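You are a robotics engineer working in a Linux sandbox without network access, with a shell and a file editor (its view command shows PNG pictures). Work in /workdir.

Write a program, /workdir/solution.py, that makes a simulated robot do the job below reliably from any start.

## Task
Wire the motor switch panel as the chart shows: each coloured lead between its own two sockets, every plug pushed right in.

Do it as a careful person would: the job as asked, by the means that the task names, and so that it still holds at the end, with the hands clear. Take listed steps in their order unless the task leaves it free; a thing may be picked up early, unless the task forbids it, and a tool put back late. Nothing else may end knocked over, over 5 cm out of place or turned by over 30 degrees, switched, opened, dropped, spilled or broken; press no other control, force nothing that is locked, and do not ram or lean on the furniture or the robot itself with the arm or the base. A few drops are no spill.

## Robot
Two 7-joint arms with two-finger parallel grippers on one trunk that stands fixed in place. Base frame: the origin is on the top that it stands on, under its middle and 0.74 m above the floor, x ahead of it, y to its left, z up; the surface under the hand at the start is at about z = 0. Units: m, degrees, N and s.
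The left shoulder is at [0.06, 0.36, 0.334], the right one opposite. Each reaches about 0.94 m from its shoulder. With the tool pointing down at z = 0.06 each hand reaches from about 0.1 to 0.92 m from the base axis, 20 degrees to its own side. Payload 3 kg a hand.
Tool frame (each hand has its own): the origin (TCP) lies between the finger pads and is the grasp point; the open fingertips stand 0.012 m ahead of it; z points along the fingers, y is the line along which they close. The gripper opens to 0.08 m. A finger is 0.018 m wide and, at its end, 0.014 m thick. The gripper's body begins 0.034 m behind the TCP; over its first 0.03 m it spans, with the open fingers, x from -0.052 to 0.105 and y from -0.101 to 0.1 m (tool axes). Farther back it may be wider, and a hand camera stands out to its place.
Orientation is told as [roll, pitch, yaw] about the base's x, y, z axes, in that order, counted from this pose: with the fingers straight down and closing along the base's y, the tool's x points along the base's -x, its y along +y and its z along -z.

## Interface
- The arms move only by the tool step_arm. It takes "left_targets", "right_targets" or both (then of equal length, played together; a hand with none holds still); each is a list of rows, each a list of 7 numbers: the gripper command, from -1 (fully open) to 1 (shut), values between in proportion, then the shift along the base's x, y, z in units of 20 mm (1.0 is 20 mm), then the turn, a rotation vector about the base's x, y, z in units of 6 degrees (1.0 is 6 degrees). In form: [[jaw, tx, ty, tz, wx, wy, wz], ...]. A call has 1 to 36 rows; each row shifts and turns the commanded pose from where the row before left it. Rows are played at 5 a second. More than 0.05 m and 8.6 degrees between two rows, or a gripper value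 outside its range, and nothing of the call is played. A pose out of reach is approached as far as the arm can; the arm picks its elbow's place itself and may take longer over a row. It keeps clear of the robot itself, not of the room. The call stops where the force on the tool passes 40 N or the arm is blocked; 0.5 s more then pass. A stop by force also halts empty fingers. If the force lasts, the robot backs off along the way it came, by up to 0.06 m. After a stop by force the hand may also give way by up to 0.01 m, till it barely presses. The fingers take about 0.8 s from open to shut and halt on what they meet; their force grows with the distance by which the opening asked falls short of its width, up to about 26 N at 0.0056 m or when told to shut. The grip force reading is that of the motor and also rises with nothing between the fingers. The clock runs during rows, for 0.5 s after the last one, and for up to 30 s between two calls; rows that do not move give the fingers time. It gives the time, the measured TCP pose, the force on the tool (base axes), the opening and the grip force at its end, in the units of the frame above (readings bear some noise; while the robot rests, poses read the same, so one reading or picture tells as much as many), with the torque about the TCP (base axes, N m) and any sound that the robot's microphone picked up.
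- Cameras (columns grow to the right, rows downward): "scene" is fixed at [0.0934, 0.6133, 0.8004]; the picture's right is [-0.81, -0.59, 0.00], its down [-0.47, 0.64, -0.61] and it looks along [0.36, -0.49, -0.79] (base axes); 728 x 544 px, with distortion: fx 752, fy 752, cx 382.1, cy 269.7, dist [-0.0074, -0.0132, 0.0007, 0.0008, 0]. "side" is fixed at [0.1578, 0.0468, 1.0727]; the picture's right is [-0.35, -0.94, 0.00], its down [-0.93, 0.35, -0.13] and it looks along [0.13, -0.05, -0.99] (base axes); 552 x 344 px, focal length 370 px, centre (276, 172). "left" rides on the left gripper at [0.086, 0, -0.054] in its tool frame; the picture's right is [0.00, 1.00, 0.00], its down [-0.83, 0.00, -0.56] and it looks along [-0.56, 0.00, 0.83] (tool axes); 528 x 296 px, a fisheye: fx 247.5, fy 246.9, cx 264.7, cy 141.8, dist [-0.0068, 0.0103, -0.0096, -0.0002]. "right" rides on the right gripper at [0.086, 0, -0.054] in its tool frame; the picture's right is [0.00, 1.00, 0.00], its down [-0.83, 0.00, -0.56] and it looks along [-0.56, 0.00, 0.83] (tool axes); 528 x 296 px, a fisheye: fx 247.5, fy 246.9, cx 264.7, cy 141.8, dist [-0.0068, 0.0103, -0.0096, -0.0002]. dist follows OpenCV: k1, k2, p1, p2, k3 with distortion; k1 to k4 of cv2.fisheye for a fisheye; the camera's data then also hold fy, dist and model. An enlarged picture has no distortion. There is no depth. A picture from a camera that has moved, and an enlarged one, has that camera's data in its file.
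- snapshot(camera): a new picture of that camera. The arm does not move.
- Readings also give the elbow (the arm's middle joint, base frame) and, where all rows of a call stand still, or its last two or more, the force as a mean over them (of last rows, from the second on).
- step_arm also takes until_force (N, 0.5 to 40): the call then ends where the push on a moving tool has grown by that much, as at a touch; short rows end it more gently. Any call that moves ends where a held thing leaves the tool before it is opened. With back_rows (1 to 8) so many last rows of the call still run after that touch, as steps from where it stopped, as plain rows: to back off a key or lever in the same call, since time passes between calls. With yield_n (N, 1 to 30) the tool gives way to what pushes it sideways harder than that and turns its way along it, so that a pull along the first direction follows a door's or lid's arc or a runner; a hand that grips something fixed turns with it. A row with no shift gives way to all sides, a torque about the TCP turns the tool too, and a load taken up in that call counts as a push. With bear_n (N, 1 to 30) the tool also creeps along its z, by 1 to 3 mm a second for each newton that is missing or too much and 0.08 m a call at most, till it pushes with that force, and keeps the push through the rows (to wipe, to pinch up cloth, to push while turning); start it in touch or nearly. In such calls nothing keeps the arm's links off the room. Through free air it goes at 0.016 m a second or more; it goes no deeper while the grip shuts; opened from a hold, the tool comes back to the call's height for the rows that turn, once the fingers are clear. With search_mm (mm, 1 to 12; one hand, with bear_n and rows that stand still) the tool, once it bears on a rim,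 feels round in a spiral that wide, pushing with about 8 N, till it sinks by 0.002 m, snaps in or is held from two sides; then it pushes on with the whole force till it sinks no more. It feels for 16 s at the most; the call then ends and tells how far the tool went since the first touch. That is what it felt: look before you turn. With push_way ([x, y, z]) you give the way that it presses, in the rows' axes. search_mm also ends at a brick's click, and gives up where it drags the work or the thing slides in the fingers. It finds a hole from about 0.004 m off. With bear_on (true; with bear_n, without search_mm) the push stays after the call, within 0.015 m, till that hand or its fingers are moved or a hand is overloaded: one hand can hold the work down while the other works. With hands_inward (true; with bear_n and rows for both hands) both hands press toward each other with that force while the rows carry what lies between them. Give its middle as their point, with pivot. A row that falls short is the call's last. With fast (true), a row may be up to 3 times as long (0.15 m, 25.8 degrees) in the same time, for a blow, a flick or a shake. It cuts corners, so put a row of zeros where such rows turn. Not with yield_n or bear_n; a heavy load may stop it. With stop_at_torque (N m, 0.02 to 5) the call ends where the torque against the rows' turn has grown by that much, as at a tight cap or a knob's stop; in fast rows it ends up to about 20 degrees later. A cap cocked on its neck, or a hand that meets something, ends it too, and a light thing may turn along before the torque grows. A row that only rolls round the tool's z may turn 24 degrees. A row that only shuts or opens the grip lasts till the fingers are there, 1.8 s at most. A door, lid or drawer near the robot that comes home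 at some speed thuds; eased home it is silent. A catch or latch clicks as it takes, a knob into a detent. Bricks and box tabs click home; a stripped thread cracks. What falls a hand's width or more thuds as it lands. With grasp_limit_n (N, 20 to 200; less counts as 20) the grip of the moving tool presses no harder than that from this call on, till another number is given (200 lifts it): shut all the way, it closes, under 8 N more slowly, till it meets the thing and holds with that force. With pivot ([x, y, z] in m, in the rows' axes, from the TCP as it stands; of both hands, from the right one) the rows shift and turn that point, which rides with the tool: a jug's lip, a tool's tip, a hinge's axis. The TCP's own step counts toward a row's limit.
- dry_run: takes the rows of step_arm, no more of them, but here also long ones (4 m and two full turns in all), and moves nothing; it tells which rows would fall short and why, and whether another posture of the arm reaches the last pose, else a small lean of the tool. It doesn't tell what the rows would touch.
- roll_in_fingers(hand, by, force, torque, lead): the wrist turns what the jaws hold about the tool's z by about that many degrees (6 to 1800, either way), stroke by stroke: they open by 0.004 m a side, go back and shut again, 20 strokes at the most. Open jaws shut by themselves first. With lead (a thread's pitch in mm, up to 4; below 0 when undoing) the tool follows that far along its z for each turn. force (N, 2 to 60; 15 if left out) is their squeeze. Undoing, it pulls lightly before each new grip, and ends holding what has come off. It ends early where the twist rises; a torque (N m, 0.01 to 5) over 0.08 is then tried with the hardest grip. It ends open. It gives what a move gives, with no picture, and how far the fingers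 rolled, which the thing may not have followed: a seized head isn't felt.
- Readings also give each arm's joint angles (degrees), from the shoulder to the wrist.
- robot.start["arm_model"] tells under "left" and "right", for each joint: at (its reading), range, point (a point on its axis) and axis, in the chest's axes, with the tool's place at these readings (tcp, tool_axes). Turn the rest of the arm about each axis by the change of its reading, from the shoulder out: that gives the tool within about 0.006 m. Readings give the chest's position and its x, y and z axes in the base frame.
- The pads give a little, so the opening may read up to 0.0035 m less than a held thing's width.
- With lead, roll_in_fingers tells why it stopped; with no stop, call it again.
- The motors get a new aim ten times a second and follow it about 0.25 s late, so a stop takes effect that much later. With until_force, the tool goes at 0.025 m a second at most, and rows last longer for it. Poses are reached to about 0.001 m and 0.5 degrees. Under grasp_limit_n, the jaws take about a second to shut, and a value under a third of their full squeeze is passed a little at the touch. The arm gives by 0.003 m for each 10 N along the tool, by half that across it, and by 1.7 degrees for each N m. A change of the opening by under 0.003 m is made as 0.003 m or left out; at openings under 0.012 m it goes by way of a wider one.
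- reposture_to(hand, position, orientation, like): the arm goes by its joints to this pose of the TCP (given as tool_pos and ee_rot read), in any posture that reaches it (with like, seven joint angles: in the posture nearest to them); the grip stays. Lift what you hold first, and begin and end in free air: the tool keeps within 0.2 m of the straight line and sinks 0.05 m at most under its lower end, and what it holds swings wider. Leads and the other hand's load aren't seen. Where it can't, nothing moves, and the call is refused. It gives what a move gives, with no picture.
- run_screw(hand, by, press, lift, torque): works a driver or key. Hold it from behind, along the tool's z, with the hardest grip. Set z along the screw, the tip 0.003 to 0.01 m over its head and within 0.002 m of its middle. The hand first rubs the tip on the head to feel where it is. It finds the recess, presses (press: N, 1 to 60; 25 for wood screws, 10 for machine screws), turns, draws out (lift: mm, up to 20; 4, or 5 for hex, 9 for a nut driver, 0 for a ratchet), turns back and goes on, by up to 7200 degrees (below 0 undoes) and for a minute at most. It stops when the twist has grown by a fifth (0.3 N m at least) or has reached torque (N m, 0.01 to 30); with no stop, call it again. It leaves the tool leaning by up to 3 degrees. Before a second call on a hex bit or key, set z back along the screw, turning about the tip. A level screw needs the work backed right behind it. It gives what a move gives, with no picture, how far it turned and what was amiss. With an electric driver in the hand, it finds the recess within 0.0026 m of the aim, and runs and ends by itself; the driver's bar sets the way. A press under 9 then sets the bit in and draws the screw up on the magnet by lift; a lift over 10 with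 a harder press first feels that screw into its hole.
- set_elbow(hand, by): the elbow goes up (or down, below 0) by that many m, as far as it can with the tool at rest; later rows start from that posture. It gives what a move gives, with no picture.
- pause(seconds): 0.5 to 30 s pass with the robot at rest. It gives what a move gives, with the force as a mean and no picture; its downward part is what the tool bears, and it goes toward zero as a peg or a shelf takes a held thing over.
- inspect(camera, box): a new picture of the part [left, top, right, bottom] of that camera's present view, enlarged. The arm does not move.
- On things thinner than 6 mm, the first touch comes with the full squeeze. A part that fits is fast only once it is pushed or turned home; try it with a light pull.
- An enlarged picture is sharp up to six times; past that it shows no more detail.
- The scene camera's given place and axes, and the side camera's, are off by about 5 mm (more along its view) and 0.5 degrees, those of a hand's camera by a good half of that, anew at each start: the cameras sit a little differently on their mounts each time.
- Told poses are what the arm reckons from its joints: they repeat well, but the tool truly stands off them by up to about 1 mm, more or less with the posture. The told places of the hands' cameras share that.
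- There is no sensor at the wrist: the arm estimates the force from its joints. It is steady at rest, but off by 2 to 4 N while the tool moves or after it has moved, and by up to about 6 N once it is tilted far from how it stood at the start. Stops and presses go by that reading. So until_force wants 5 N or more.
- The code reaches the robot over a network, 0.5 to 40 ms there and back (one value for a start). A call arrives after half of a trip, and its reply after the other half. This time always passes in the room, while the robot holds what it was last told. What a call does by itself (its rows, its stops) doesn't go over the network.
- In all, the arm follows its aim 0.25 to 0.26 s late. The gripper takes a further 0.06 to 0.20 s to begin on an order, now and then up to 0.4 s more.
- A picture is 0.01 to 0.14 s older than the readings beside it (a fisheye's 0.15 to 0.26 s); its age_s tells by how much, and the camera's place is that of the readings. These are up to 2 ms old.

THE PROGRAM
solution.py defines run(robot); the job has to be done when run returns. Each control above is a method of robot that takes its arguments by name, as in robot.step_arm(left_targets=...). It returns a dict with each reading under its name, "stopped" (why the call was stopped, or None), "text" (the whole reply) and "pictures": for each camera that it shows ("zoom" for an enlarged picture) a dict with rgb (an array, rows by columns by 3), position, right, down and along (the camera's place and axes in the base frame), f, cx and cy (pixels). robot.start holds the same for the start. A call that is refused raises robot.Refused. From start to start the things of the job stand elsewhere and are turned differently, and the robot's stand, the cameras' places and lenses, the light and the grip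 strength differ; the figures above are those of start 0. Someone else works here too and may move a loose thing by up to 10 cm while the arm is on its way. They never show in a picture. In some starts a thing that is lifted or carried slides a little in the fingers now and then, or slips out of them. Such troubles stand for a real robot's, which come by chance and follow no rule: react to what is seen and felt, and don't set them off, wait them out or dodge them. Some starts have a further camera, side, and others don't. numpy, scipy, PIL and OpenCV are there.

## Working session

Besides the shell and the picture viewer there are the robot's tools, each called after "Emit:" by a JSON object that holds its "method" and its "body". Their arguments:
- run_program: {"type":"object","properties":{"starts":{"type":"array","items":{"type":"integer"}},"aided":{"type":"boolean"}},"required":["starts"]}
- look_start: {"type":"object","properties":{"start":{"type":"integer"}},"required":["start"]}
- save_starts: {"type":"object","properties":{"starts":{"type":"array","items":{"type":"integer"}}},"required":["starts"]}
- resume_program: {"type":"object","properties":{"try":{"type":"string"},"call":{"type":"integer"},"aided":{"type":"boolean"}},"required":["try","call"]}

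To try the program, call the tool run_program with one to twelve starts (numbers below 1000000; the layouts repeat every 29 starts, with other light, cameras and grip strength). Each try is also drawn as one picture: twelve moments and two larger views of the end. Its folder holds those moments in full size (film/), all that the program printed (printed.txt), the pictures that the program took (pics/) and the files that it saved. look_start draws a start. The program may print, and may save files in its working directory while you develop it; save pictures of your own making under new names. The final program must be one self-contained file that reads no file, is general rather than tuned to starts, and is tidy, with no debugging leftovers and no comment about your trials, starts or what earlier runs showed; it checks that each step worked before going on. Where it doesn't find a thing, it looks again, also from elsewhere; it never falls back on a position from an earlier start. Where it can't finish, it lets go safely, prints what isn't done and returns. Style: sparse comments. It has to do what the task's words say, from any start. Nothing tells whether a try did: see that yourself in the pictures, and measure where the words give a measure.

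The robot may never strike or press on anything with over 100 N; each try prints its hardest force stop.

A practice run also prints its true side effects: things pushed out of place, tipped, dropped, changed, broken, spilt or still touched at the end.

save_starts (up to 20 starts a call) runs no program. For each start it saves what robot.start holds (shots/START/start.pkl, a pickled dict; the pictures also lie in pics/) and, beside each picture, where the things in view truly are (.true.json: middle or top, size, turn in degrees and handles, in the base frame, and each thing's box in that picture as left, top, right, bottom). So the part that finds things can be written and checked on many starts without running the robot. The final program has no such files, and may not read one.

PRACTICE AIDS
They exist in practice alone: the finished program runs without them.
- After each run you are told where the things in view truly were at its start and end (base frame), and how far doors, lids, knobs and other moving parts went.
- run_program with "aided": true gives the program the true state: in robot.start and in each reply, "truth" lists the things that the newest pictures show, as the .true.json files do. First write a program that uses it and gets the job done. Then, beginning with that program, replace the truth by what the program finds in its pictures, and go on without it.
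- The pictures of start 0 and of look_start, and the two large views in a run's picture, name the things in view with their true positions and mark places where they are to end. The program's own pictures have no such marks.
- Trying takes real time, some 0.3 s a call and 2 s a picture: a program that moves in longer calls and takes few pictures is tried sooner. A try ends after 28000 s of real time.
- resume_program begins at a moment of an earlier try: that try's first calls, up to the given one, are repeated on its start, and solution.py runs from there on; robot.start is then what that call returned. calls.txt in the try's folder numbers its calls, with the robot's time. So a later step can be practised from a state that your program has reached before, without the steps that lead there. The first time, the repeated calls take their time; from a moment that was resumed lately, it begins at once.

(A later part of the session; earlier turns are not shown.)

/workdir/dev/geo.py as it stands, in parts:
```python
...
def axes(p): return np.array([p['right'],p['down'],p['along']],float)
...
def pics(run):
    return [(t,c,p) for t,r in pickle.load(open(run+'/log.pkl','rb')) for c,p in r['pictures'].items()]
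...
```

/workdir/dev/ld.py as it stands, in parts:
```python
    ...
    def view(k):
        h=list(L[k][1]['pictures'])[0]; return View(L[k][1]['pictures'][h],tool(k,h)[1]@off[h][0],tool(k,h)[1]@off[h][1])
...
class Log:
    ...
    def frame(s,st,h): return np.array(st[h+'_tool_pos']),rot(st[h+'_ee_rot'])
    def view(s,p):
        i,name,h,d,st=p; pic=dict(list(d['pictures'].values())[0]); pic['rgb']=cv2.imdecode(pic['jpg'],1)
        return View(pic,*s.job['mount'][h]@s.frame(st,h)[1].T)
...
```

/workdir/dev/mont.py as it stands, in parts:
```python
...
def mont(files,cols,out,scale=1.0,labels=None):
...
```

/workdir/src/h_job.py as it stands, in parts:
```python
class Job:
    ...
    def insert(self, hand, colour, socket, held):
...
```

```bash
cd /workdir; cat src/h_job.py; cat dev/ld.py dev/shim.py dev/build.sh dev/story.py dev/maps.py dev/x1.py
```

```text
class Job:
    def __init__(self, robot):
        self.arms = Arms(robot)
        self.panel, self.wiring = None, None
        self.filled = {}
        self.table = {}
        self.misses = []

    # Looking

    def calibrate(self):
        arms, best = self.arms, dict.fromkeys(HANDS, (0.0,))
        for x, pitch in ((0.37, 0.25), (0.40, 0.55), (0.34, 0.0)):
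            arms.move({hand: [np.array([x, side * 0.24, 0.27, 0, pitch])] for hand, side in SIDES.items()}, settle=2)
            for hand in HANDS:
                view = arms.view(hand)
                *error, quality = mount_error(view, *arms.frame(hand))
                best[hand] = max(best[hand], (quality, error), key=lambda item: item[0])
                self.table[hand] = table_colour(view)
            if min(item[0] for item in best.values()) > 0.5:
                arms.mount = {hand: np.array(best[hand][1]) for hand in HANDS}
                return
        raise Trouble("the hand cameras could not be calibrated")

    def locate_panel(self):
        views = []
        for x, y in ((0.35, 0.0), (0.33, 0.14), (0.33, -0.14), (0.42, 0.0)):
            self.arms.move({hand: [np.array([x, y + side * 0.19, 0.17, 0, -0.14])] for hand, side in SIDES.items()},
                           settle=2)
            views += [self.arms.view(hand) for hand in HANDS]
            self.panel = find_panel(views)
            if self.panel:
                return
        raise Trouble("the panel's sockets were not found")

    def locate_chart(self):
        self.arms.opening = dict.fromkeys(HANDS, OPENING)
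        for hand, u, v, z in (("right", -0.02, -0.06, 0.27), ("left", -0.02, 0.08, 0.27), ("right", 0.0, -0.2, 0.3),
                              ("left", 0.0, 0.2, 0.3), ("right", -0.08, 0.0, 0.32)):
            self.arms.move({hand: [self.panel.pose(u, v, z, -0.55)], other(hand): [self.aside(other(hand))]}, settle=2)
            self.wiring = read_chart(self.arms.view(hand), self.panel)
            if self.wiring:
                return
        raise Trouble("the chart could not be read")

    def aside(self, hand):
        return np.array([0.32, SIDES[hand] * 0.64, CARRY_Z, 0.0, 0.0])

    def look(self, hands):
        hidden = fixed_solids(self.panel, self.filled) + [s for hand in hands for s in self.arms.fingers(hand)]
        return Survey(self.panel, [self.arms.view(hand) for hand in hands], hidden)

    def survey(self, attempt=0):
        """Looks down on the whole table with both hands; later attempts stand elsewhere."""
        du, spread, z = ((0, 0.25, 0.30), (0.07, 0.36, 0.30), (-0.02, 0.17, 0.34))[attempt % 3]
        u = max(-0.07, 0.35 - self.panel.origin[0]) + du
        paths = {}
        for hand, side in SIDES.items():
            paths[hand] = [self.panel.pose(u, side * spread, z, 0.42)]
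            if self.arms.aim[hand][2] < 0.14:
                paths[hand].insert(0, self.arms.shifted(hand, (0.15 - self.arms.aim[hand][2]) * UP))
        self.arms.move(paths, settle=2)
        return self.look(HANDS)

    # Planning

    def free_sockets(self, colour):
        return [socket for socket in self.wiring[colour] if socket not in self.filled]

    def span(self, colour):
        return SOCKETS[self.wiring[colour]][::-1]

    def is_long(self, colour):
        return np.ptp(self.span(colour)) > 0.2

    def lane_cost(self, v):
        """How much a plug laid down at v would come to lie on leads that are already wired."""
        cost = 0.0
        for socket, colour in self.filled.items():
            low, high = (SOCKETS[socket],) * 2 if self.is_long(colour) else self.span(colour)
            cost = max(cost, 1 - max(low - v, v - high, 0) / 0.045)
        return cost

    def blockers(self, survey, colour):
        """Loose leads where this one is to be laid, or on top of it."""
        low, high = self.span(colour)
        zone = survey.zone((-0.17, 0), (low - 0.035, high + 0.035))
        if not self.is_long(colour):
            lanes = [v + side * LEG_GAP for v in (low, high) for side in (-1, 1)]
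            lane = min(lanes, key=lambda v: self.lane_cost(v) + 0.2 * (not low < v < high))
            zone |= survey.zone((-0.23, 0), (min(low, lane) - 0.03, max(high, lane) + 0.03))
        loose = [c for c in COLOURS if c != colour and len(self.free_sockets(c)) == 2]
        return [c for c in loose if (survey.lead(c) & zone).sum() > 12 or survey.cover(c, colour) > 1.0]

    def choose(self, survey):
        """The lead to take next, and whether it only has to be put out of the way."""
        todo = sorted((c for c in COLOURS if self.free_sockets(c)),
                      key=lambda c: (not self.is_long(c), np.abs(self.span(c)).max()))
        begun = [c for c in todo if len(self.free_sockets(c)) == 1]
        if begun:
            return begun[0], False
        for i, colour in enumerate(todo):
            low, high = self.span(colour)
            waits = any(self.is_long(c) or (self.span(c)[0] < high and self.span(c)[1] > low) for c in todo[:i])
            if not waits and not self.blockers(survey, colour):
                return colour, False
        blockers = self.blockers(survey, todo[0])
        return min(blockers, key=lambda b: sum(survey.cover(c, b) for c in blockers if c != b)), True

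    def hand_is_clear(self, pose):
        """Whether the gripper's body stays off the table, the panel and the plugs in it."""
        body = lattice(np.linspace(-BODY_FRONT, 0.105, 12), np.linspace(-0.1, 0.1, 21), [-0.034, -0.064])
        u, v, z = self.panel.local(pose[:3] + body.reshape(-1, 3) @ attitude(*pose[3:]).T).T
        height = np.where((u > -0.003) & (u < PANEL_DEPTH) & (np.abs(v) < 0.3), 0.085, 0.016)
        for socket in self.filled:
            height[(u > -0.038) & (u < 0) & (np.abs(v - SOCKETS[socket]) < 0.012)] = 0.057
        return bool((z > height).all())

    def crowding(self, survey, colour, plug):
        """Area (mm2) of other things where the fingers are to come down."""
        spots = lattice(GRIP_AT + np.linspace(-0.011, 0.011, 12), np.arange(-0.025, 0.026, 0.002)).reshape(-1, 2)
        points = plug[:3] + spots @ [unit(plug[3]), unit(plug[3] + np.pi / 2)]
        ink = [survey.at(survey.ink[c] * survey.lead(c), points) * (c != colour or np.abs(spots[:, 1]) > 0.012)
               for c in COLOURS]
        return 4 * np.max(ink, 0).sum()

    def grasp_pose(self, plug, pitch):
        z = GRIP_Z + 0.007 * abs(pitch)
        return np.r_[plug[:2] + (GRIP_AT + (z - BARREL) * np.tan(pitch)) * unit(plug[3])[:2], z, plug[3], pitch]

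    def look_pose(self, grasp):
        return np.r_[grasp[:2] - 0.01 * unit(grasp[3])[:2], 0.105, grasp[3], 0.0]

    def carry_path(self, colour, grasp, goal):
        """From a grasp to a goal. A loose lead is lifted clear and laid down backwards, so that it lies flat."""
        def at(u, v, z):
            return self.panel.pose(u, v, z, grasp[4])

        (u0, v0, _), (u1, v1, z1) = self.panel.local(np.array([grasp[:3], goal[:3]]))
        if self.is_long(colour) or len(self.free_sockets(colour)) == 1:
            return [np.r_[grasp[:2], 0.05, grasp[3:]], at(min(u0, -0.065), v0, 0.085), at(-0.065, v1, 0.085), goal]
        land = min(u1, LANDING_U) if abs(v1) < PANEL_HALF else u1
        path = [np.r_[grasp[:2], 0.2, grasp[3:]], at(max(u0, -0.07), v0, CARRY_Z)]
        if max(u0, land + 0.06) > -0.02:
            path += [at(-0.04, v0, CARRY_Z), at(-0.04, v1, CARRY_Z)]
        return path + [at(land + 0.06, v1, CARRY_Z), at(land + 0.06, v1, 0.255), at(land - 0.06, v1, 0.16),
                       at(land - 0.03, v1, 0.08), goal]

    def parking_spots(self, survey, colour, side):
        free = np.maximum(survey.bare, ndimage.binary_dilation(survey.lead(colour), iterations=3))
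        for u in (-0.1, -0.04, 0.03, 0.1):
            for v in np.r_[np.arange(0.38, 0.66, 0.03), -np.arange(0.38, 0.66, 0.03)]:
                vs = sorted((v - side * 0.045, v + side * (LEG_GAP + 0.045)))
                if 0.355 < np.abs(vs).min() and np.abs(vs).max() < survey.VS[-1]:
                    if free[survey.zone((u - 0.18, u + 0.04), vs)].mean() > 0.985:
                        yield u, v

    def goals(self, survey, colour, plug, park):
        """Where this plug may go, as (cost, u, v, socket)."""
        u, v, _ = self.panel.local(plug[:3])
        mass = self.panel.place(survey.grid[survey.lead(colour)]) - plug[:3]
        side = 1 if (mass @ unit(plug[3] + np.pi / 2)).sum() > 0 else -1
        if park:
            spots = sorted((abs(b - v) + 2 * abs(a + 0.04), a, b, None) for a, b in self.parking_spots(survey, colour, side))
            return spots[:3] + [spot for spot in spots[3:] if spot[2] * spots[0][2] < 0][:2]
        goals, sockets = [], self.free_sockets(colour)
        for socket in sockets:
            crossed = len(sockets) == 2 and side * (SOCKETS[sockets].mean() - SOCKETS[socket]) < 0
            if self.is_long(colour):
                cost = 20 * crossed + abs(SOCKETS[socket] - v)
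            else:
                cost = 0.8 * crossed + 4 * self.lane_cost(SOCKETS[socket] + side * LEG_GAP)
            goals.append((cost, -TIP - STANDOFF, SOCKETS[socket], socket))
        return goals

    def plan(self, survey, colour, park):
        """The cheapest way to move a plug of this lead that the arms can reach."""
        options = []
        for plug in survey.plugs(colour, len(self.free_sockets(colour))):
            base = self.crowding(survey, colour, plug) / 25
            base += 3 * sum(np.linalg.norm(plug[:2] - miss) < 0.015 for miss in self.misses)
            for cost, u, v, socket in self.goals(survey, colour, plug, park):
                for pitch, extra in ((0.0, 0.0), (-0.2, 1.0), (0.2, 4.0 if socket is not None else 1.5)):
                    for turns in {0, -int(np.sign(plug[3])) * int(abs(wrap(plug[3])) > 1.5)}:
                        grasp = self.grasp_pose(np.r_[plug[:3], wrap(plug[3]) + 2 * np.pi * turns], pitch)
                        goal = self.grasp_pose(self.panel.pose(u, v, BARREL), pitch)
                        goal[2] += 0.001 if park else SOCKET_Z - BARREL - LOOK_LOW
                        if self.hand_is_clear(grasp) and (not park or self.hand_is_clear(goal)):
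                            for hand, side in SIDES.items():
                                far = max(0.0, -side * grasp[1], -side * goal[1])
                                options.append((base + cost + extra + far + abs(turns), hand, plug, grasp, goal, socket))
        for _, hand, plug, grasp, goal, socket in sorted(options, key=lambda option: option[0])[:40]:
            above = self.look_pose(grasp)
            path = [above + [0, 0, 0.08, 0, 0], above, grasp] + self.carry_path(colour, grasp, goal)
            if self.arms.can_reach({hand: path, other(hand): [self.aside(other(hand))]}):
                return hand, plug, grasp, goal, socket
        raise Trouble(f"no plug of the {colour} lead is in sight and in reach")

    # Handling

    def pick(self, hand, colour, grasp):
        """Looks again from close by, then takes the plug. Returns its place in tool axes."""
        arms, above = self.arms, self.look_pose(grasp)
        arms.move({hand: [above + [0, 0, 0.08, 0, 0], above], other(hand): [self.aside(other(hand))]}, settle=2)
        near = self.look([hand])
        plugs = [p for p in near.plugs(colour, 3)
                 if np.linalg.norm(p[:2] - grasp[:2]) < 0.02 and abs(wrap(p[3] - grasp[3])) < 0.35]
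        if not plugs:
            raise Trouble(f"the {colour} plug is no longer where it was")
        plug = min(plugs, key=lambda p: np.linalg.norm(p[:2] - grasp[:2]))
        plug[3] = grasp[3] + wrap(plug[3] - grasp[3])
        grasp = self.grasp_pose(plug, grasp[4])
        arms.move({hand: [grasp + [0, 0, 0.05, 0, 0], grasp + [0, 0, 0.017, 0, 0]]}, step=0.025)
        error = arms.aim[hand][:3] - arms.frame(hand)[0]
        arms.play({hand: [grasp + np.r_[error, 0, 0]]}, step=0.005, until_force=10)
        if arms.frame(hand)[0][2] > grasp[2] + 0.003:
            raise Trouble(f"the fingers met something beside the {colour} plug")
        arms.grip(hand, 0.0)
        self.check_grip(hand, colour)
        position, axes = arms.frame(hand)
        return np.array([0.0, 0.0, 0.0]) + [1, 0, 1] * ((plug[:3] - position) @ axes)

    def check_grip(self, hand, colour):
        if not 0.009 < self.arms.width(hand) < 0.013:
            raise Trouble(f"the {colour} plug is not between the pads")

    def let_go(self, hand):
        self.arms.grip(hand, OPENING)
        self.arms.move({hand: [self.arms.shifted(hand, 0.03 * UP)]}, step=0.015)

    def push(self, hand, distance, force):
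        """Pushes the held plug towards the panel; returns whether it was heard to snap home."""
        goal = self.arms.shifted(hand, distance * self.panel.inward)
        self.arms.play({hand: [goal]}, step=0.004, settle=1, until_force=force)
        return "snap" in str(self.arms.state.get("heard"))

    def line_up(self, hand, colour, socket, held):
        """Measures plug and ring in one picture and brings the pin before the hole.
        Returns the plug's middle and the pin's tip in tool axes."""
        arms, panel = self.arms, self.panel
        view = arms.view(hand, HELD_BOX)
        position, axes = arms.frame(hand)
        direction = axes @ held[1]
        plug, quality = fit_held_plug(view, np.r_[position + axes @ held[0], np.arctan2(direction[1], direction[0]),
                                                  np.arcsin(direction[2])])
        ring, clarity = find_ring(view, goldness(view, self.table[hand]), panel, SOCKETS[socket], [0, 0.005, 0.005])
        NOTE('fit', hand=hand, colour=colour, socket=socket, plug=plug, quality=quality, ring=ring, clarity=clarity, held=held, frame=(position, axes))
        held = np.array([plug[:3] - position, plug_axis(plug)]) @ axes
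        pitch = np.clip(arms.aim[hand][4] + plug[4], -0.4, 0.07)
        if quality < 0.25 or clarity < 0.05 or abs(arms.aim[hand][4] + plug[4] - pitch) > 0.15:
            raise Trouble(f"the {colour} plug cannot be lined up with its socket")
        tip = held[0] + TIP * held[1]
        target = ring - 0.004 * panel.inward
        goal = np.r_[target - attitude(panel.yaw, pitch) @ tip, panel.yaw, pitch]
        arms.move({hand: [goal]}, step=0.01, settle=1)
        position, axes = arms.frame(hand)
        error = target - position - axes @ tip
        if np.linalg.norm(error - (error @ panel.inward) * panel.inward) > 0.0004:
            arms.move({hand: [arms.shifted(hand, error)]})
        return held

    def insert(self, hand, colour, socket, held):
        arms, panel, start = self.arms, self.panel, self.arms.aim[hand]

        def depth():
            position, axes = arms.frame(hand)
            return panel.local(position + axes @ (held[0] + TIP * held[1]))[0]

        for attempt in range(3):
            self.check_grip(hand, colour)
            held = self.line_up(hand, colour, socket, held)
            snapped = self.push(hand, 0.014, 13)
            NOTE('enter', depth=depth())
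            if depth() < 0.004 and attempt:
                arms.play({hand: []}, settle=5, bear_n=14, search_mm=4, push_way=panel.inward.tolist())
                arms.take_up(hand)
                NOTE('search', depth=depth())
            if depth() >= 0.004:
                for excess in (0.010, 0.015):
                    if not snapped:
                        lead = (arms.aim[hand][:3] - arms.frame(hand)[0]) @ panel.inward
                        snapped = self.push(hand, TIP - FRONT + excess - depth() - lead, 38)
                        NOTE('push', depth=depth(), snapped=snapped)
                lead = (arms.aim[hand][:3] - arms.frame(hand)[0]) @ panel.inward
                arms.play({hand: [arms.shifted(hand, -max(lead - 0.001, 0) * panel.inward)]}, step=0.005)
                if snapped:
                    self.filled[socket] = colour
                    return
            arms.move({hand: [arms.shifted(hand, -(depth() + 0.008) * panel.inward)]}, step=0.006)
            arms.move({hand: [start]}, step=0.01, settle=2)
        raise Trouble(f"the {colour} plug did not go home")

    def recover(self):
        """Sets down whatever is held, in front of the panel, and lifts the hands."""
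        arms = self.arms
        for hand in HANDS:
            arms.take_up(hand)
            if arms.opening[hand] == 0 and arms.width(hand) > 0.002 and arms.aim[hand][2] > 0.02:
                u, v, z = self.panel.local(arms.aim[hand][:3])
                pitch, u = arms.aim[hand][4], min(u, -0.1)
                arms.play({hand: [self.panel.pose(u, v, z, pitch), self.panel.pose(u, v, 0.035, pitch)]}, step=0.02)
                arms.play({hand: [self.panel.pose(u, v, GRIP_Z + 0.003, pitch)]}, step=0.005, until_force=8)
            arms.grip(hand, OPENING)
            if arms.aim[hand][2] < 0.1:
                arms.play({hand: [arms.shifted(hand, 0.04 * UP)]}, step=0.015)

    def move_one_plug(self, survey):
        colour, park = self.choose(survey)
        hand, plug, grasp, goal, socket = self.plan(survey, colour, park)
        NOTE('plan', colour=colour, park=park, hand=hand, plug=plug, grasp=grasp, goal=goal, socket=socket)
        self.misses.append(plug[:2])
        middle = self.pick(hand, colour, grasp)
        held = np.array([middle, unit(self.arms.aim[hand][3]) @ self.arms.frame(hand)[1]])
        path = self.carry_path(colour, self.arms.aim[hand], goal)
        self.arms.move({hand: path}, step=0.025, settle=0 if park else 2)
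        self.check_grip(hand, colour)
        if not park:
            self.insert(hand, colour, socket, held)
        self.let_go(hand)
        self.misses.pop()

    def work(self):
        self.calibrate()
        self.locate_panel()
        self.locate_chart()
        failures = 0
        for _ in range(60):
            if len(self.filled) == len(SOCKETS) or failures > 8:
                break
            try:
                self.move_one_plug(self.survey(failures))
                failures = 0
            except Trouble as trouble:
                print("Trying again:", trouble)
                NOTE('trouble', text=str(trouble))
                failures += 1
                self.recover()
        self.survey()


def run(robot):
    job = Job(robot)
    try:
        job.work()
    except Trouble as trouble:
        print("Giving up:", trouble)
    print(len(job.filled), "plugs in")
import sys,glob,pickle,time; sys.path.insert(0,'/workdir/dev')
from mont import mont
DEBUG=[]
exec(''.join(open(f).read() for f in sorted(glob.glob('/workdir/src/*.py'))))
np.set_printoptions(precision=2,suppress=True,linewidth=170)
def rot(rpy): return attitude(*np.radians(rpy)[::-1])
S9=(0,4,5,7,8,16,19,24,25,26,27,28)
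def save(f,rgb): cv2.imwrite(f,np.ascontiguousarray(np.clip(rgb,0,255).astype(np.uint8)[...,::-1]) if rgb.ndim==3 else np.clip(rgb,0,255).astype(np.uint8))
def bgr(rgb): return np.ascontiguousarray(np.clip(rgb,0,255).astype(np.uint8)[...,::-1])
def load9(s):
    L=pickle.load(open(f'/workdir/runs/009_start{s}/log.pkl','rb')); off={}
    def tool(k,h): st=L[k][1]['state']; return np.array(st[h+'_tool_pos']),rot(st[h+'_ee_rot'])
    for k,h in enumerate(HANDS): off[h]=mount_error(View(L[k][1]['pictures'][h]),*tool(k,h))
    def view(k):
        h=list(L[k][1]['pictures'])[0]; return View(L[k][1]['pictures'][h],tool(k,h)[1]@off[h][0],tool(k,h)[1]@off[h][1])
    return L,view,tool,off
class Log:
    def __init__(s,run):
        s.L=pickle.load(open(f'/workdir/runs/{run}/log.pkl','rb')); s.job=s.L[-1][2]; s.panel=Panel(*s.job['panel']); s.pics=[]; st=None
        for i,(name,k,d) in enumerate(s.L):
            if name in('step_arm','pause'): st=d
            if name in('snapshot','inspect'): s.pics.append((i,name,k['camera'],d,st))
    def frame(s,st,h): return np.array(st[h+'_tool_pos']),rot(st[h+'_ee_rot'])
    def view(s,p):
        i,name,h,d,st=p; pic=dict(list(d['pictures'].values())[0]); pic['rgb']=cv2.imdecode(pic['jpg'],1)
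        return View(pic,*s.job['mount'][h]@s.frame(st,h)[1].T)
    def uvz(s,p): return (s.panel.local(np.array(p[:3]))*1000).round(1)
    def truth(s,d,col): return [f"{s.uvz(t['centre']).round(0)}y{t['yaw']+90:.0f}t{t['tilt']}" for t in d.get('truth',[]) if t['name']==col+' plug']
    def story(s,verbose=False):
        col=None; last=None
        for i,(name,k,d) in enumerate(s.L):
            if name!='note' and name!='job': last=d
            if name=='step_arm': st=d
            if name=='step_arm' and (d['stopped'] and 'until_force' not in k or d.get('heard') not in (None,'snap')): print('     #',d['n'],'STOP/heard',str(d['stopped'])[:90],d.get('heard'))
            if name=='note':
                if k=='plan': col=d['colour']; hand=d['hand']; print(f"#{last['n']} t={st['time_s']:.0f}",col,'park' if d['park'] else f"-> {d['socket']}",hand,'plug',s.uvz(d['plug']),round(np.degrees(d['plug'][3])),'pitch',d['grasp'][4],'goal',s.uvz(d['goal']).round(0))
                elif k=='fit':
                    p,ax=d['frame']; e=(d['plug'][:3]-p-ax@d['held'][0])*1000
                    T=[t for t in last.get('truth',[]) if t['name']==col+' plug']; tr=''
                    if T: t=min(T,key=lambda t:np.linalg.norm(t['centre']-d['plug'][:3])); tr=f"err {(d['plug'][:3]-t['centre'])*1000} tilt {t['tilt']} yaw {t['yaw']+90:.0f}"
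                    print(f"     #{last['n']} fit d={e.round(1)} rise {np.degrees(d['plug'][4]):.1f} q {d['quality']:.2f} ring {(s.uvz(d['ring'])-[0,SOCKETS[d['socket']]*1000,50])[1:].round(1)} {d['clarity']:.2f}",tr)
                elif k in('enter','push','search'): print('      ',k,round(d['depth']*1000,1),d.get('snapped',''),'F',st[hand+'_force'],'w',st[hand+'_gripper_width'])
                else: print('     #',last and last['n'],k,d)


# ---- dev shim
import pickle as _pk, time as _tm, traceback as _tb
_LOG=[]
def NOTE(tag,**k): _LOG.append(('note',tag,k))
class _Proxy:
    def __init__(s,r): s._r=r; s.start=r.start; s.Refused=r.Refused; s.n=0; s.t=0
    def __getattr__(s,name):
        f=getattr(s._r,name)
        def g(**k):
            r=f(**k); s.n+=1; d=dict(r); d['n']=s.n
            if 'pictures' in d:
                d['pictures']={c:{**{a:b for a,b in p.items() if a!='rgb'},'jpg':cv2.imencode('.jpg',p['rgb'],[cv2.IMWRITE_JPEG_QUALITY,97])[1]} for c,p in d['pictures'].items()}
            _LOG.append((name,k,d)); return r
        return g
_run=run
_init=Job.__init__
def _keep(s,r): _init(s,r); globals()['_JOB']=s
Job.__init__=_keep
def run(robot):
    try: _run(_Proxy(robot))
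    except Exception: print(_tb.format_exc()[-1500:])
    j=_JOB; _LOG.append(('job',0,dict(mount=j.arms.mount,panel=j.panel and (*j.panel.origin[:2],j.panel.yaw),table=j.table,filled=j.filled,wiring=j.wiring)))
    _pk.dump(_LOG,open('log.pkl','wb'))
#!/bin/bash
cd /workdir; cat src/*.py dev/shim.py $@ > solution.py; python3 -c "import ast;ast.parse(open('solution.py').read())" && wc -l solution.py
exec(open('/workdir/dev/ld.py').read())
for r in sys.argv[1:]: print('==',r); Log(r).story()
# usage: maps.py run [first last]: rectified surveys
exec(open('/workdir/dev/ld.py').read())
def surveys(G):
    out=[]
    for a,b in zip(G.pics,G.pics[1:]):
        if a[1]==b[1]=='snapshot' and a[2]=='left' and b[2]=='right' and b[0]==a[0]+1 and abs(a[4]['left_ee_rot'][1]-24)<2: out.append((a,b))
    return out
def rect(G,a,b,res=0.0015,u=(0.12,-0.3),v=0.6):
    g=G.panel.place(lattice(np.arange(u[0],u[1],-res),np.arange(v,-v,-res),[0.006])[:,:,0]); A,B=G.view(a),G.view(b)
    return bgr(1.25*np.where((G.panel.local(g)[...,1]>0.09)[...,None],A.sample(A.rgb,g),B.sample(B.rgb,g)))
if __name__=='__main__':
    ims=[];lab=[]
    for arg in sys.argv[1:]:
        run,_,sel=arg.partition(':'); G=Log(run); S=surveys(G); idx=eval(f'list(range(len(S)))[{sel or ":"}]'); idx=idx if isinstance(idx,list) else [idx]
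        for i in idx: ims.append(rect(G,*S[i])); lab.append(f"{run[4:]} {i} #{S[i][0][3]['n']}")
    mont(ims,2,'/workdir/tmp/a.png',1,lab)

def _run(robot):
    j=Job(robot); j.calibrate(); j.locate_panel(); a=j.arms; P=j.panel; a.opening=dict.fromkeys(HANDS,0.012); h='right'
    a.move({h:[P.pose(-0.08,0,0.15)],'left':[j.aside('left')]})
    for v,z,p in ((0,0.016,0),(0,0.026,0),(0,0.036,0),(0,0.042,0),(0,0.016,-0.25),(-0.24,0.058,0),(0.04,0.058,0),(0.14,0.058,0)):
        if z>0.05: a.move({h:[a.shifted(h,0.03*UP),P.pose(-0.07,v,0.1,p)]})
        a.move({h:[P.pose(-0.07,v,z,p)]})
        s=a.play({h:[P.pose(-0.012 if z>0.05 else -0.02,v,z,p)]},step=0.003,until_force=5)
        print(v,z,p,bool(s),(P.local(a.frame(h)[0])*1000).round(1),a.state['right_force'],a.state['right_ft_torque'])
        a.move({h:[P.pose(-0.07,v,z,p)]})
    a.move({h:[P.pose(-0.07,0,0.2,0),np.array([0.5,-0.05,0.3,0,0])]})
    a.move({'left':[np.array([0.5,0.4,0.36,-1.57,0]),np.array([0.5,0.22,0.36,-1.57,-0.8])]},settle=2)
    a.view('left'); a.view('left',[180,60,350,230])
```

```bash
cd /workdir; ls runs/011_start0/pics | tail -6; cat dev/mont.py; ls runs; cat runs/011_start0/printed.txt
```

```text
007_right.json
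007_right.png
047_left.json
047_left.png
048_zoom.json
048_zoom.png
import sys,cv2,numpy as np
def mont(files,cols,out,scale=1.0,labels=None):
    ims=[cv2.imread(f) if isinstance(f,str) else f for f in files]
    h=max(i.shape[0] for i in ims if i is not None); w=max(i.shape[1] for i in ims if i is not None)
    rows=(len(ims)+cols-1)//cols
    M=np.zeros((rows*h,cols*w,3),np.uint8)
    for k,i in enumerate(ims):
        if i is None: continue
        i=i.copy()
        if labels: cv2.putText(i,str(labels[k]),(5,20),0,0.7,(0,255,255),2)
        M[k//cols*h:k//cols*h+i.shape[0],k%cols*w:k%cols*w+i.shape[1]]=i
    if scale!=1: M=cv2.resize(M,None,fx=scale,fy=scale,interpolation=cv2.INTER_AREA if scale<1 else cv2.INTER_CUBIC)
    cv2.imwrite(out,M)
if __name__=='__main__':
    mont(sys.argv[4:],int(sys.argv[2]),sys.argv[1],float(sys.argv[3]),labels=[f.split('/')[-1][:12] if 'shots' not in f else f.split('/')[1] for f in sys.argv[4:]])
003_start0
004_start0
005_start0
006_start0
007_start0
008_start0
009_start0
009_start16
009_start19
009_start24
009_start25
009_start26
009_start27
009_start28
009_start4
009_start5
009_start7
009_start8
010_start0
010_start4
011_start0
0 0.016 0 True [-50.5  -0.9  16.2] [-0.7, 0.4, 0.3] [0.0, -0.08, 0.05]
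0 0.026 0 True [-50.3   0.4  25.9] [-1.8, -1.1, 0.5] [0.05, -0.05, 0.07]
0 0.036 0 True [-50.7  -0.3  35.7] [-0.8, -0.1, 0.5] [0.1, -0.03, 0.04]
0 0.042 0 False [-21.3  -0.3  42.1] [0.1, 0.2, 0.1] [-0.05, 0.08, 0.09]
0 0.016 -0.25 True [-37.9  -0.1  16. ] [-1.7, 0.5, -0.7] [0.03, -0.2, 0.02]
-0.24 0.058 0 True [ -20.8 -239.6   58.4] [-1.0, -0.2, 0.0] [0.03, 0.0, 0.0]
0.04 0.058 0 False [-12.3  39.2  57.4] [-1.3, -0.2, -0.5] [0.13, -0.06, 0.15]
0.14 0.058 0 False [-12.  139.1  57.7] [-0.4, 0.1, 0.2] [-0.06, 0.0, 0.01]
```

View /workdir/start0/pics/000_scene.png

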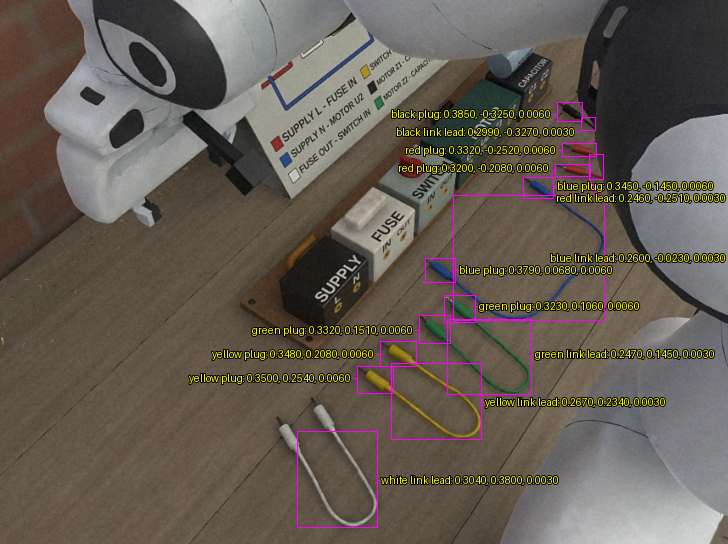

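```bash
cd /workdir; python3 dev/mont.py tmp/a.png 2 1.0 runs/011_start0/pics/047_left.png runs/011_start0/pics/048_zoom.png; python3 dev/maps.py 010_start0:-3: 010_start4:-3: ; cp tmp/a.png tmp/b.png;  python3 dev/mont.py tmp/a.png 2 1.0 runs/011_start0/pics/047_left.png runs/011_start0/pics/048_zoom.png; python3 dev/story.py 010_start0
```

```text
== 010_start0
#12 t=13 yellow park left plug [-77.7 293.3   6. ] -2 pitch 0.0 goal [-45. 530.  14.]
#25 t=36 green park right plug [-95.7 190.7   6. ] -12 pitch 0.0 goal [ -45. -410.   14.]
#38 t=66 blue -> 7 right plug [ -84.3 -104.7    6. ] -8 pitch 0.0 goal [-41. -83.  47.]
     #45 fit d=[ 0.2  0.3 -0.6] rise 0.4 q 0.90 ring [1.8 0. ] 0.48 err [ 0.03  0.45 -0.34] tilt 90 yaw 0
       enter 2.6  F [-0.3, -1.8, 0.0] w 0.0108
     #51 fit d=[ 0.2 -0.  -0.2] rise 0.6 q 0.90 ring [0.7 0.5] 0.47 err [ 0.19  0.66 -1.14] tilt 90 yaw 0
       enter 8.3  F [-3.7, -1.6, -2.1] w 0.0108
       push 18.7 True F [-24.8, -5.5, 1.3] w 0.0108
#62 t=93 blue -> 1 left plug [-48.3 107.7   6. ] -9 pitch -0.2 goal [-43. 223.  49.]
     #69 fit d=[ 0.3  0.4 -0.8] rise 0.9 q 0.79 ring [-0.5 -1.3] 0.44 err [-0.77  1.61 -0.95] tilt 90 yaw -1
       enter 2.2  F [2.5, 1.0, -0.1] w 0.0104
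     #74 fit d=[ 0.5  0.2 -0.2] rise 2.6 q 0.78 ring [-0.1 -1.1] 0.44 err [ 0.41  1.2  -1.21] tilt 92 yaw 0
       enter 9.2  F [-4.2, 2.3, -0.1] w 0.0101
       push 18.3 True F [-20.8, 2.6, 6.1] w 0.0101
#84 t=119 yellow -> 5 left plug [-41.  529.3   6. ] -1 pitch 0.0 goal [-41.  19.  47.]
     #92 fit d=[ 0.2  0.2 -0.6] rise -2.5 q 0.93 ring [ 0.6 -0.2] 0.53 err [ 0.    0.97 -1.48] tilt 87 yaw 0
       enter 7.2  F [-6.0, 1.9, 0.0] w 0.0108
       push 18.1 True F [-22.2, 6.0, 3.6] w 0.0108
     # 102 trouble {'text': 'no plug of the yellow lead is in sight and in reach'}
     # 107 trouble {'text': 'no plug of the yellow lead is in sight and in reach'}
     # 112 trouble {'text': 'no plug of the yellow lead is in sight and in reach'}
     # 117 trouble {'text': 'no plug of the yellow lead is in sight and in reach'}
     # 122 trouble {'text': 'no plug of the yellow lead is in sight and in reach'}
     # 127 trouble {'text': 'no plug of the yellow lead is in sight and in reach'}
     # 132 trouble {'text': 'no plug of the yellow lead is in sight and in reach'}
     # 137 trouble {'text': 'no plug of the yellow lead is in sight and in reach'}
     # 142 trouble {'text': 'no plug of the yellow lead is in sight and in reach'}
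```

View /workdir/tmp/a.png

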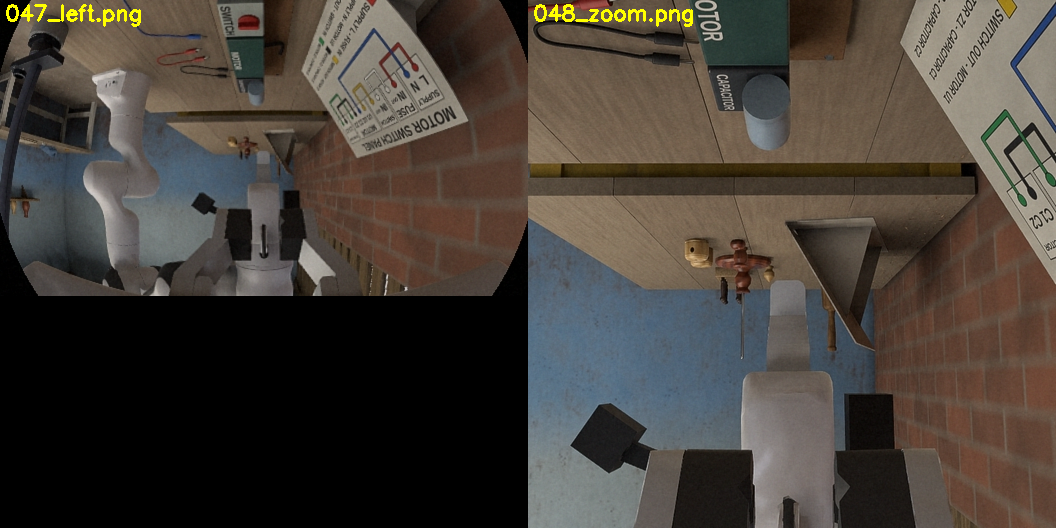

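View /workdir/tmp/b.png

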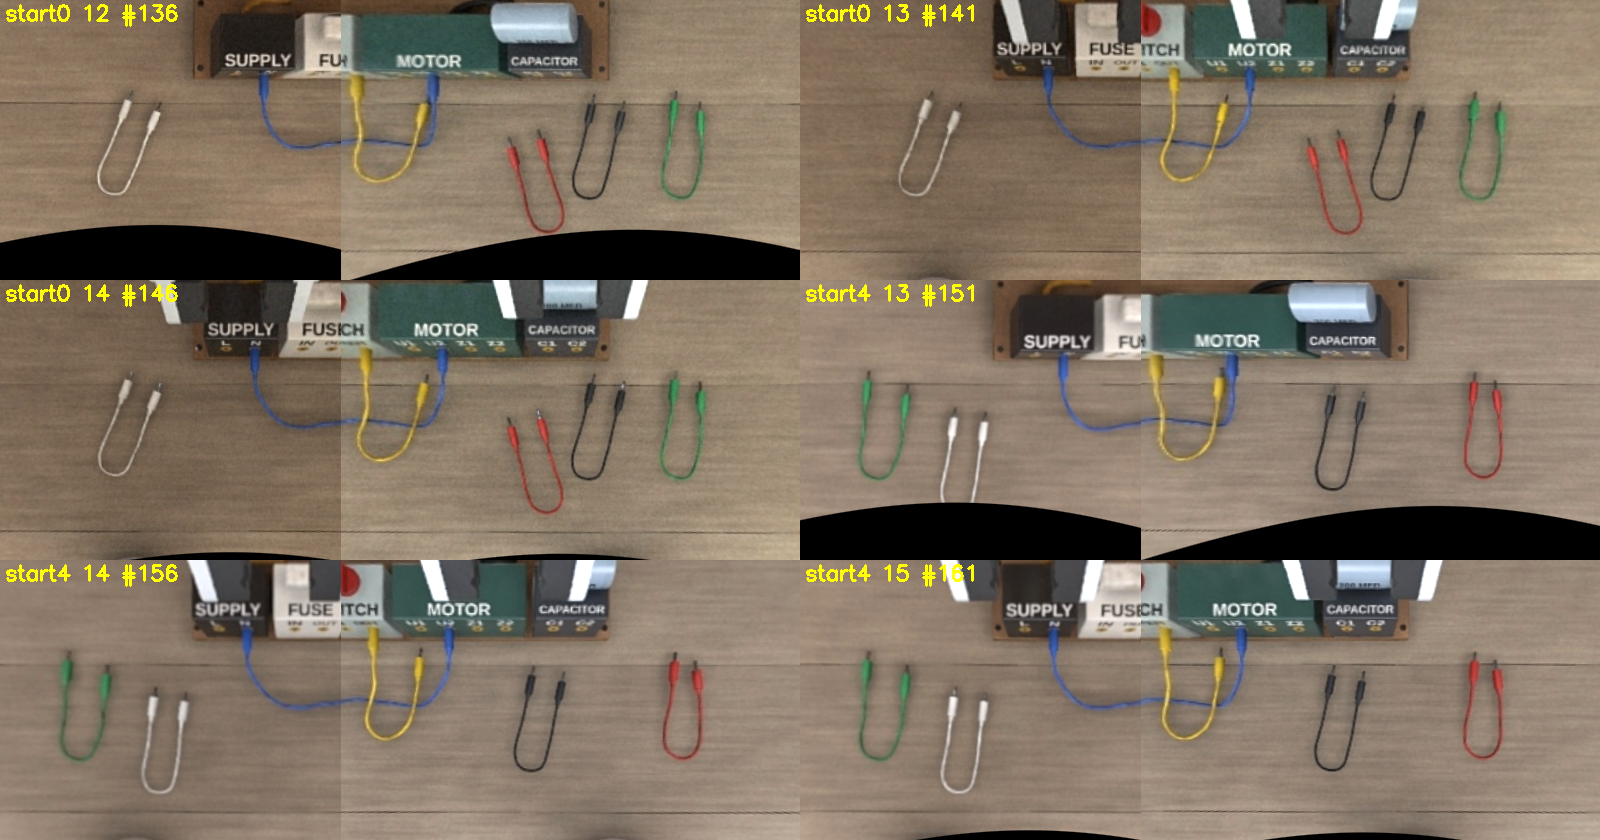

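```bash
cd /workdir; cat > tmp/m.py <<'E'
exec(open('/workdir/dev/ld.py').read())
G=Log('011_start0'); p=G.pics[-1]; V=G.view(p); pos,ax=G.frame(p[4],'right')
print(V.rgb.shape,(V.origin-pos)@ax)
def back(px,y):
    r=np.r_[(np.array(px)-V.centre)/V.focal,1]@V.axes@ax; o=(V.origin-pos)@ax
    return (o+r*(y-o[1])/r[1])*1000
for name,px in (('box front low',(365,394)),('box back low',(316,394)),('body low L',(218,375)),('body low R',(303,373)),('cam',(43,443)),('cam',(78,404)),('cam',(118,430)),('cam',(83,474)),('tip',(242,282)),('tip',(277,282))):
    print(name,[back(px,y).round(0) for y in (0,0.02,0.04,0.1)])
E
python3 tmp/m.py; python3 - <<'E'
import sys; sys.path.insert(0,'/workdir/dev')
from mont import mont
import glob
f=sorted(glob.glob('/workdir/runs/011_start0/film/*'));print(f)
mont([f[3],f[6],f[8],f[-1]],2,'/workdir/tmp/a.png',1)
E
```

```text
(528, 528, 3) [-0.    0.37 -0.04]
box front low [array([-58.,   0., -45.]), array([-55.,  20., -45.]), array([-52.,  40., -44.]), array([-43., 100., -43.])]
box back low [array([-32.,   0., -45.]), array([-30.,  20., -44.]), array([-29.,  40., -44.]), array([-24., 100., -42.])]
body low L [array([ 19.,   0., -35.]), array([ 18.,  20., -35.]), array([ 17.,  40., -35.]), array([ 13., 100., -35.])]
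body low R [array([-25.,   0., -34.]), array([-24.,  20., -34.]), array([-23.,  40., -34.]), array([-19., 100., -34.])]
cam [array([109.,   0., -68.]), array([103.,  20., -67.]), array([ 97.,  40., -65.]), array([ 79., 100., -60.])]
cam [array([ 92.,   0., -49.]), array([ 87.,  20., -48.]), array([ 82.,  40., -47.]), array([ 66., 100., -45.])]
cam [array([ 71.,   0., -62.]), array([ 67.,  20., -61.]), array([ 63.,  40., -59.]), array([ 51., 100., -55.])]
cam [array([ 88.,   0., -84.]), array([ 83.,  20., -81.]), array([ 78.,  40., -79.]), array([ 64., 100., -71.])]
tip [array([ 6.,  0., 14.]), array([ 6., 20., 12.]), array([ 5., 40.,  9.]), array([  4., 100.,   1.])]
tip [array([-12.,   0.,  14.]), array([-12.,  20.,  11.]), array([-11.,  40.,   9.]), array([-10., 100.,   1.])]
['/workdir/runs/011_start0/film/00_0s.png', '/workdir/runs/011_start0/film/01_5s.png', '/workdir/runs/011_start0/film/02_12s.png', '/workdir/runs/011_start0/film/03_17s.png', '/workdir/runs/011_start0/film/04_25s.png', '/workdir/runs/011_start0/film/05_30s.png', '/workdir/runs/011_start0/film/06_38s.png', '/workdir/runs/011_start0/film/07_44s.png', '/workdir/runs/011_start0/film/08_49s.png', '/workdir/runs/011_start0/film/09_56s.png', '/workdir/runs/011_start0/film/10_64s.png', '/workdir/runs/011_start0/film/11_64s.png']
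```

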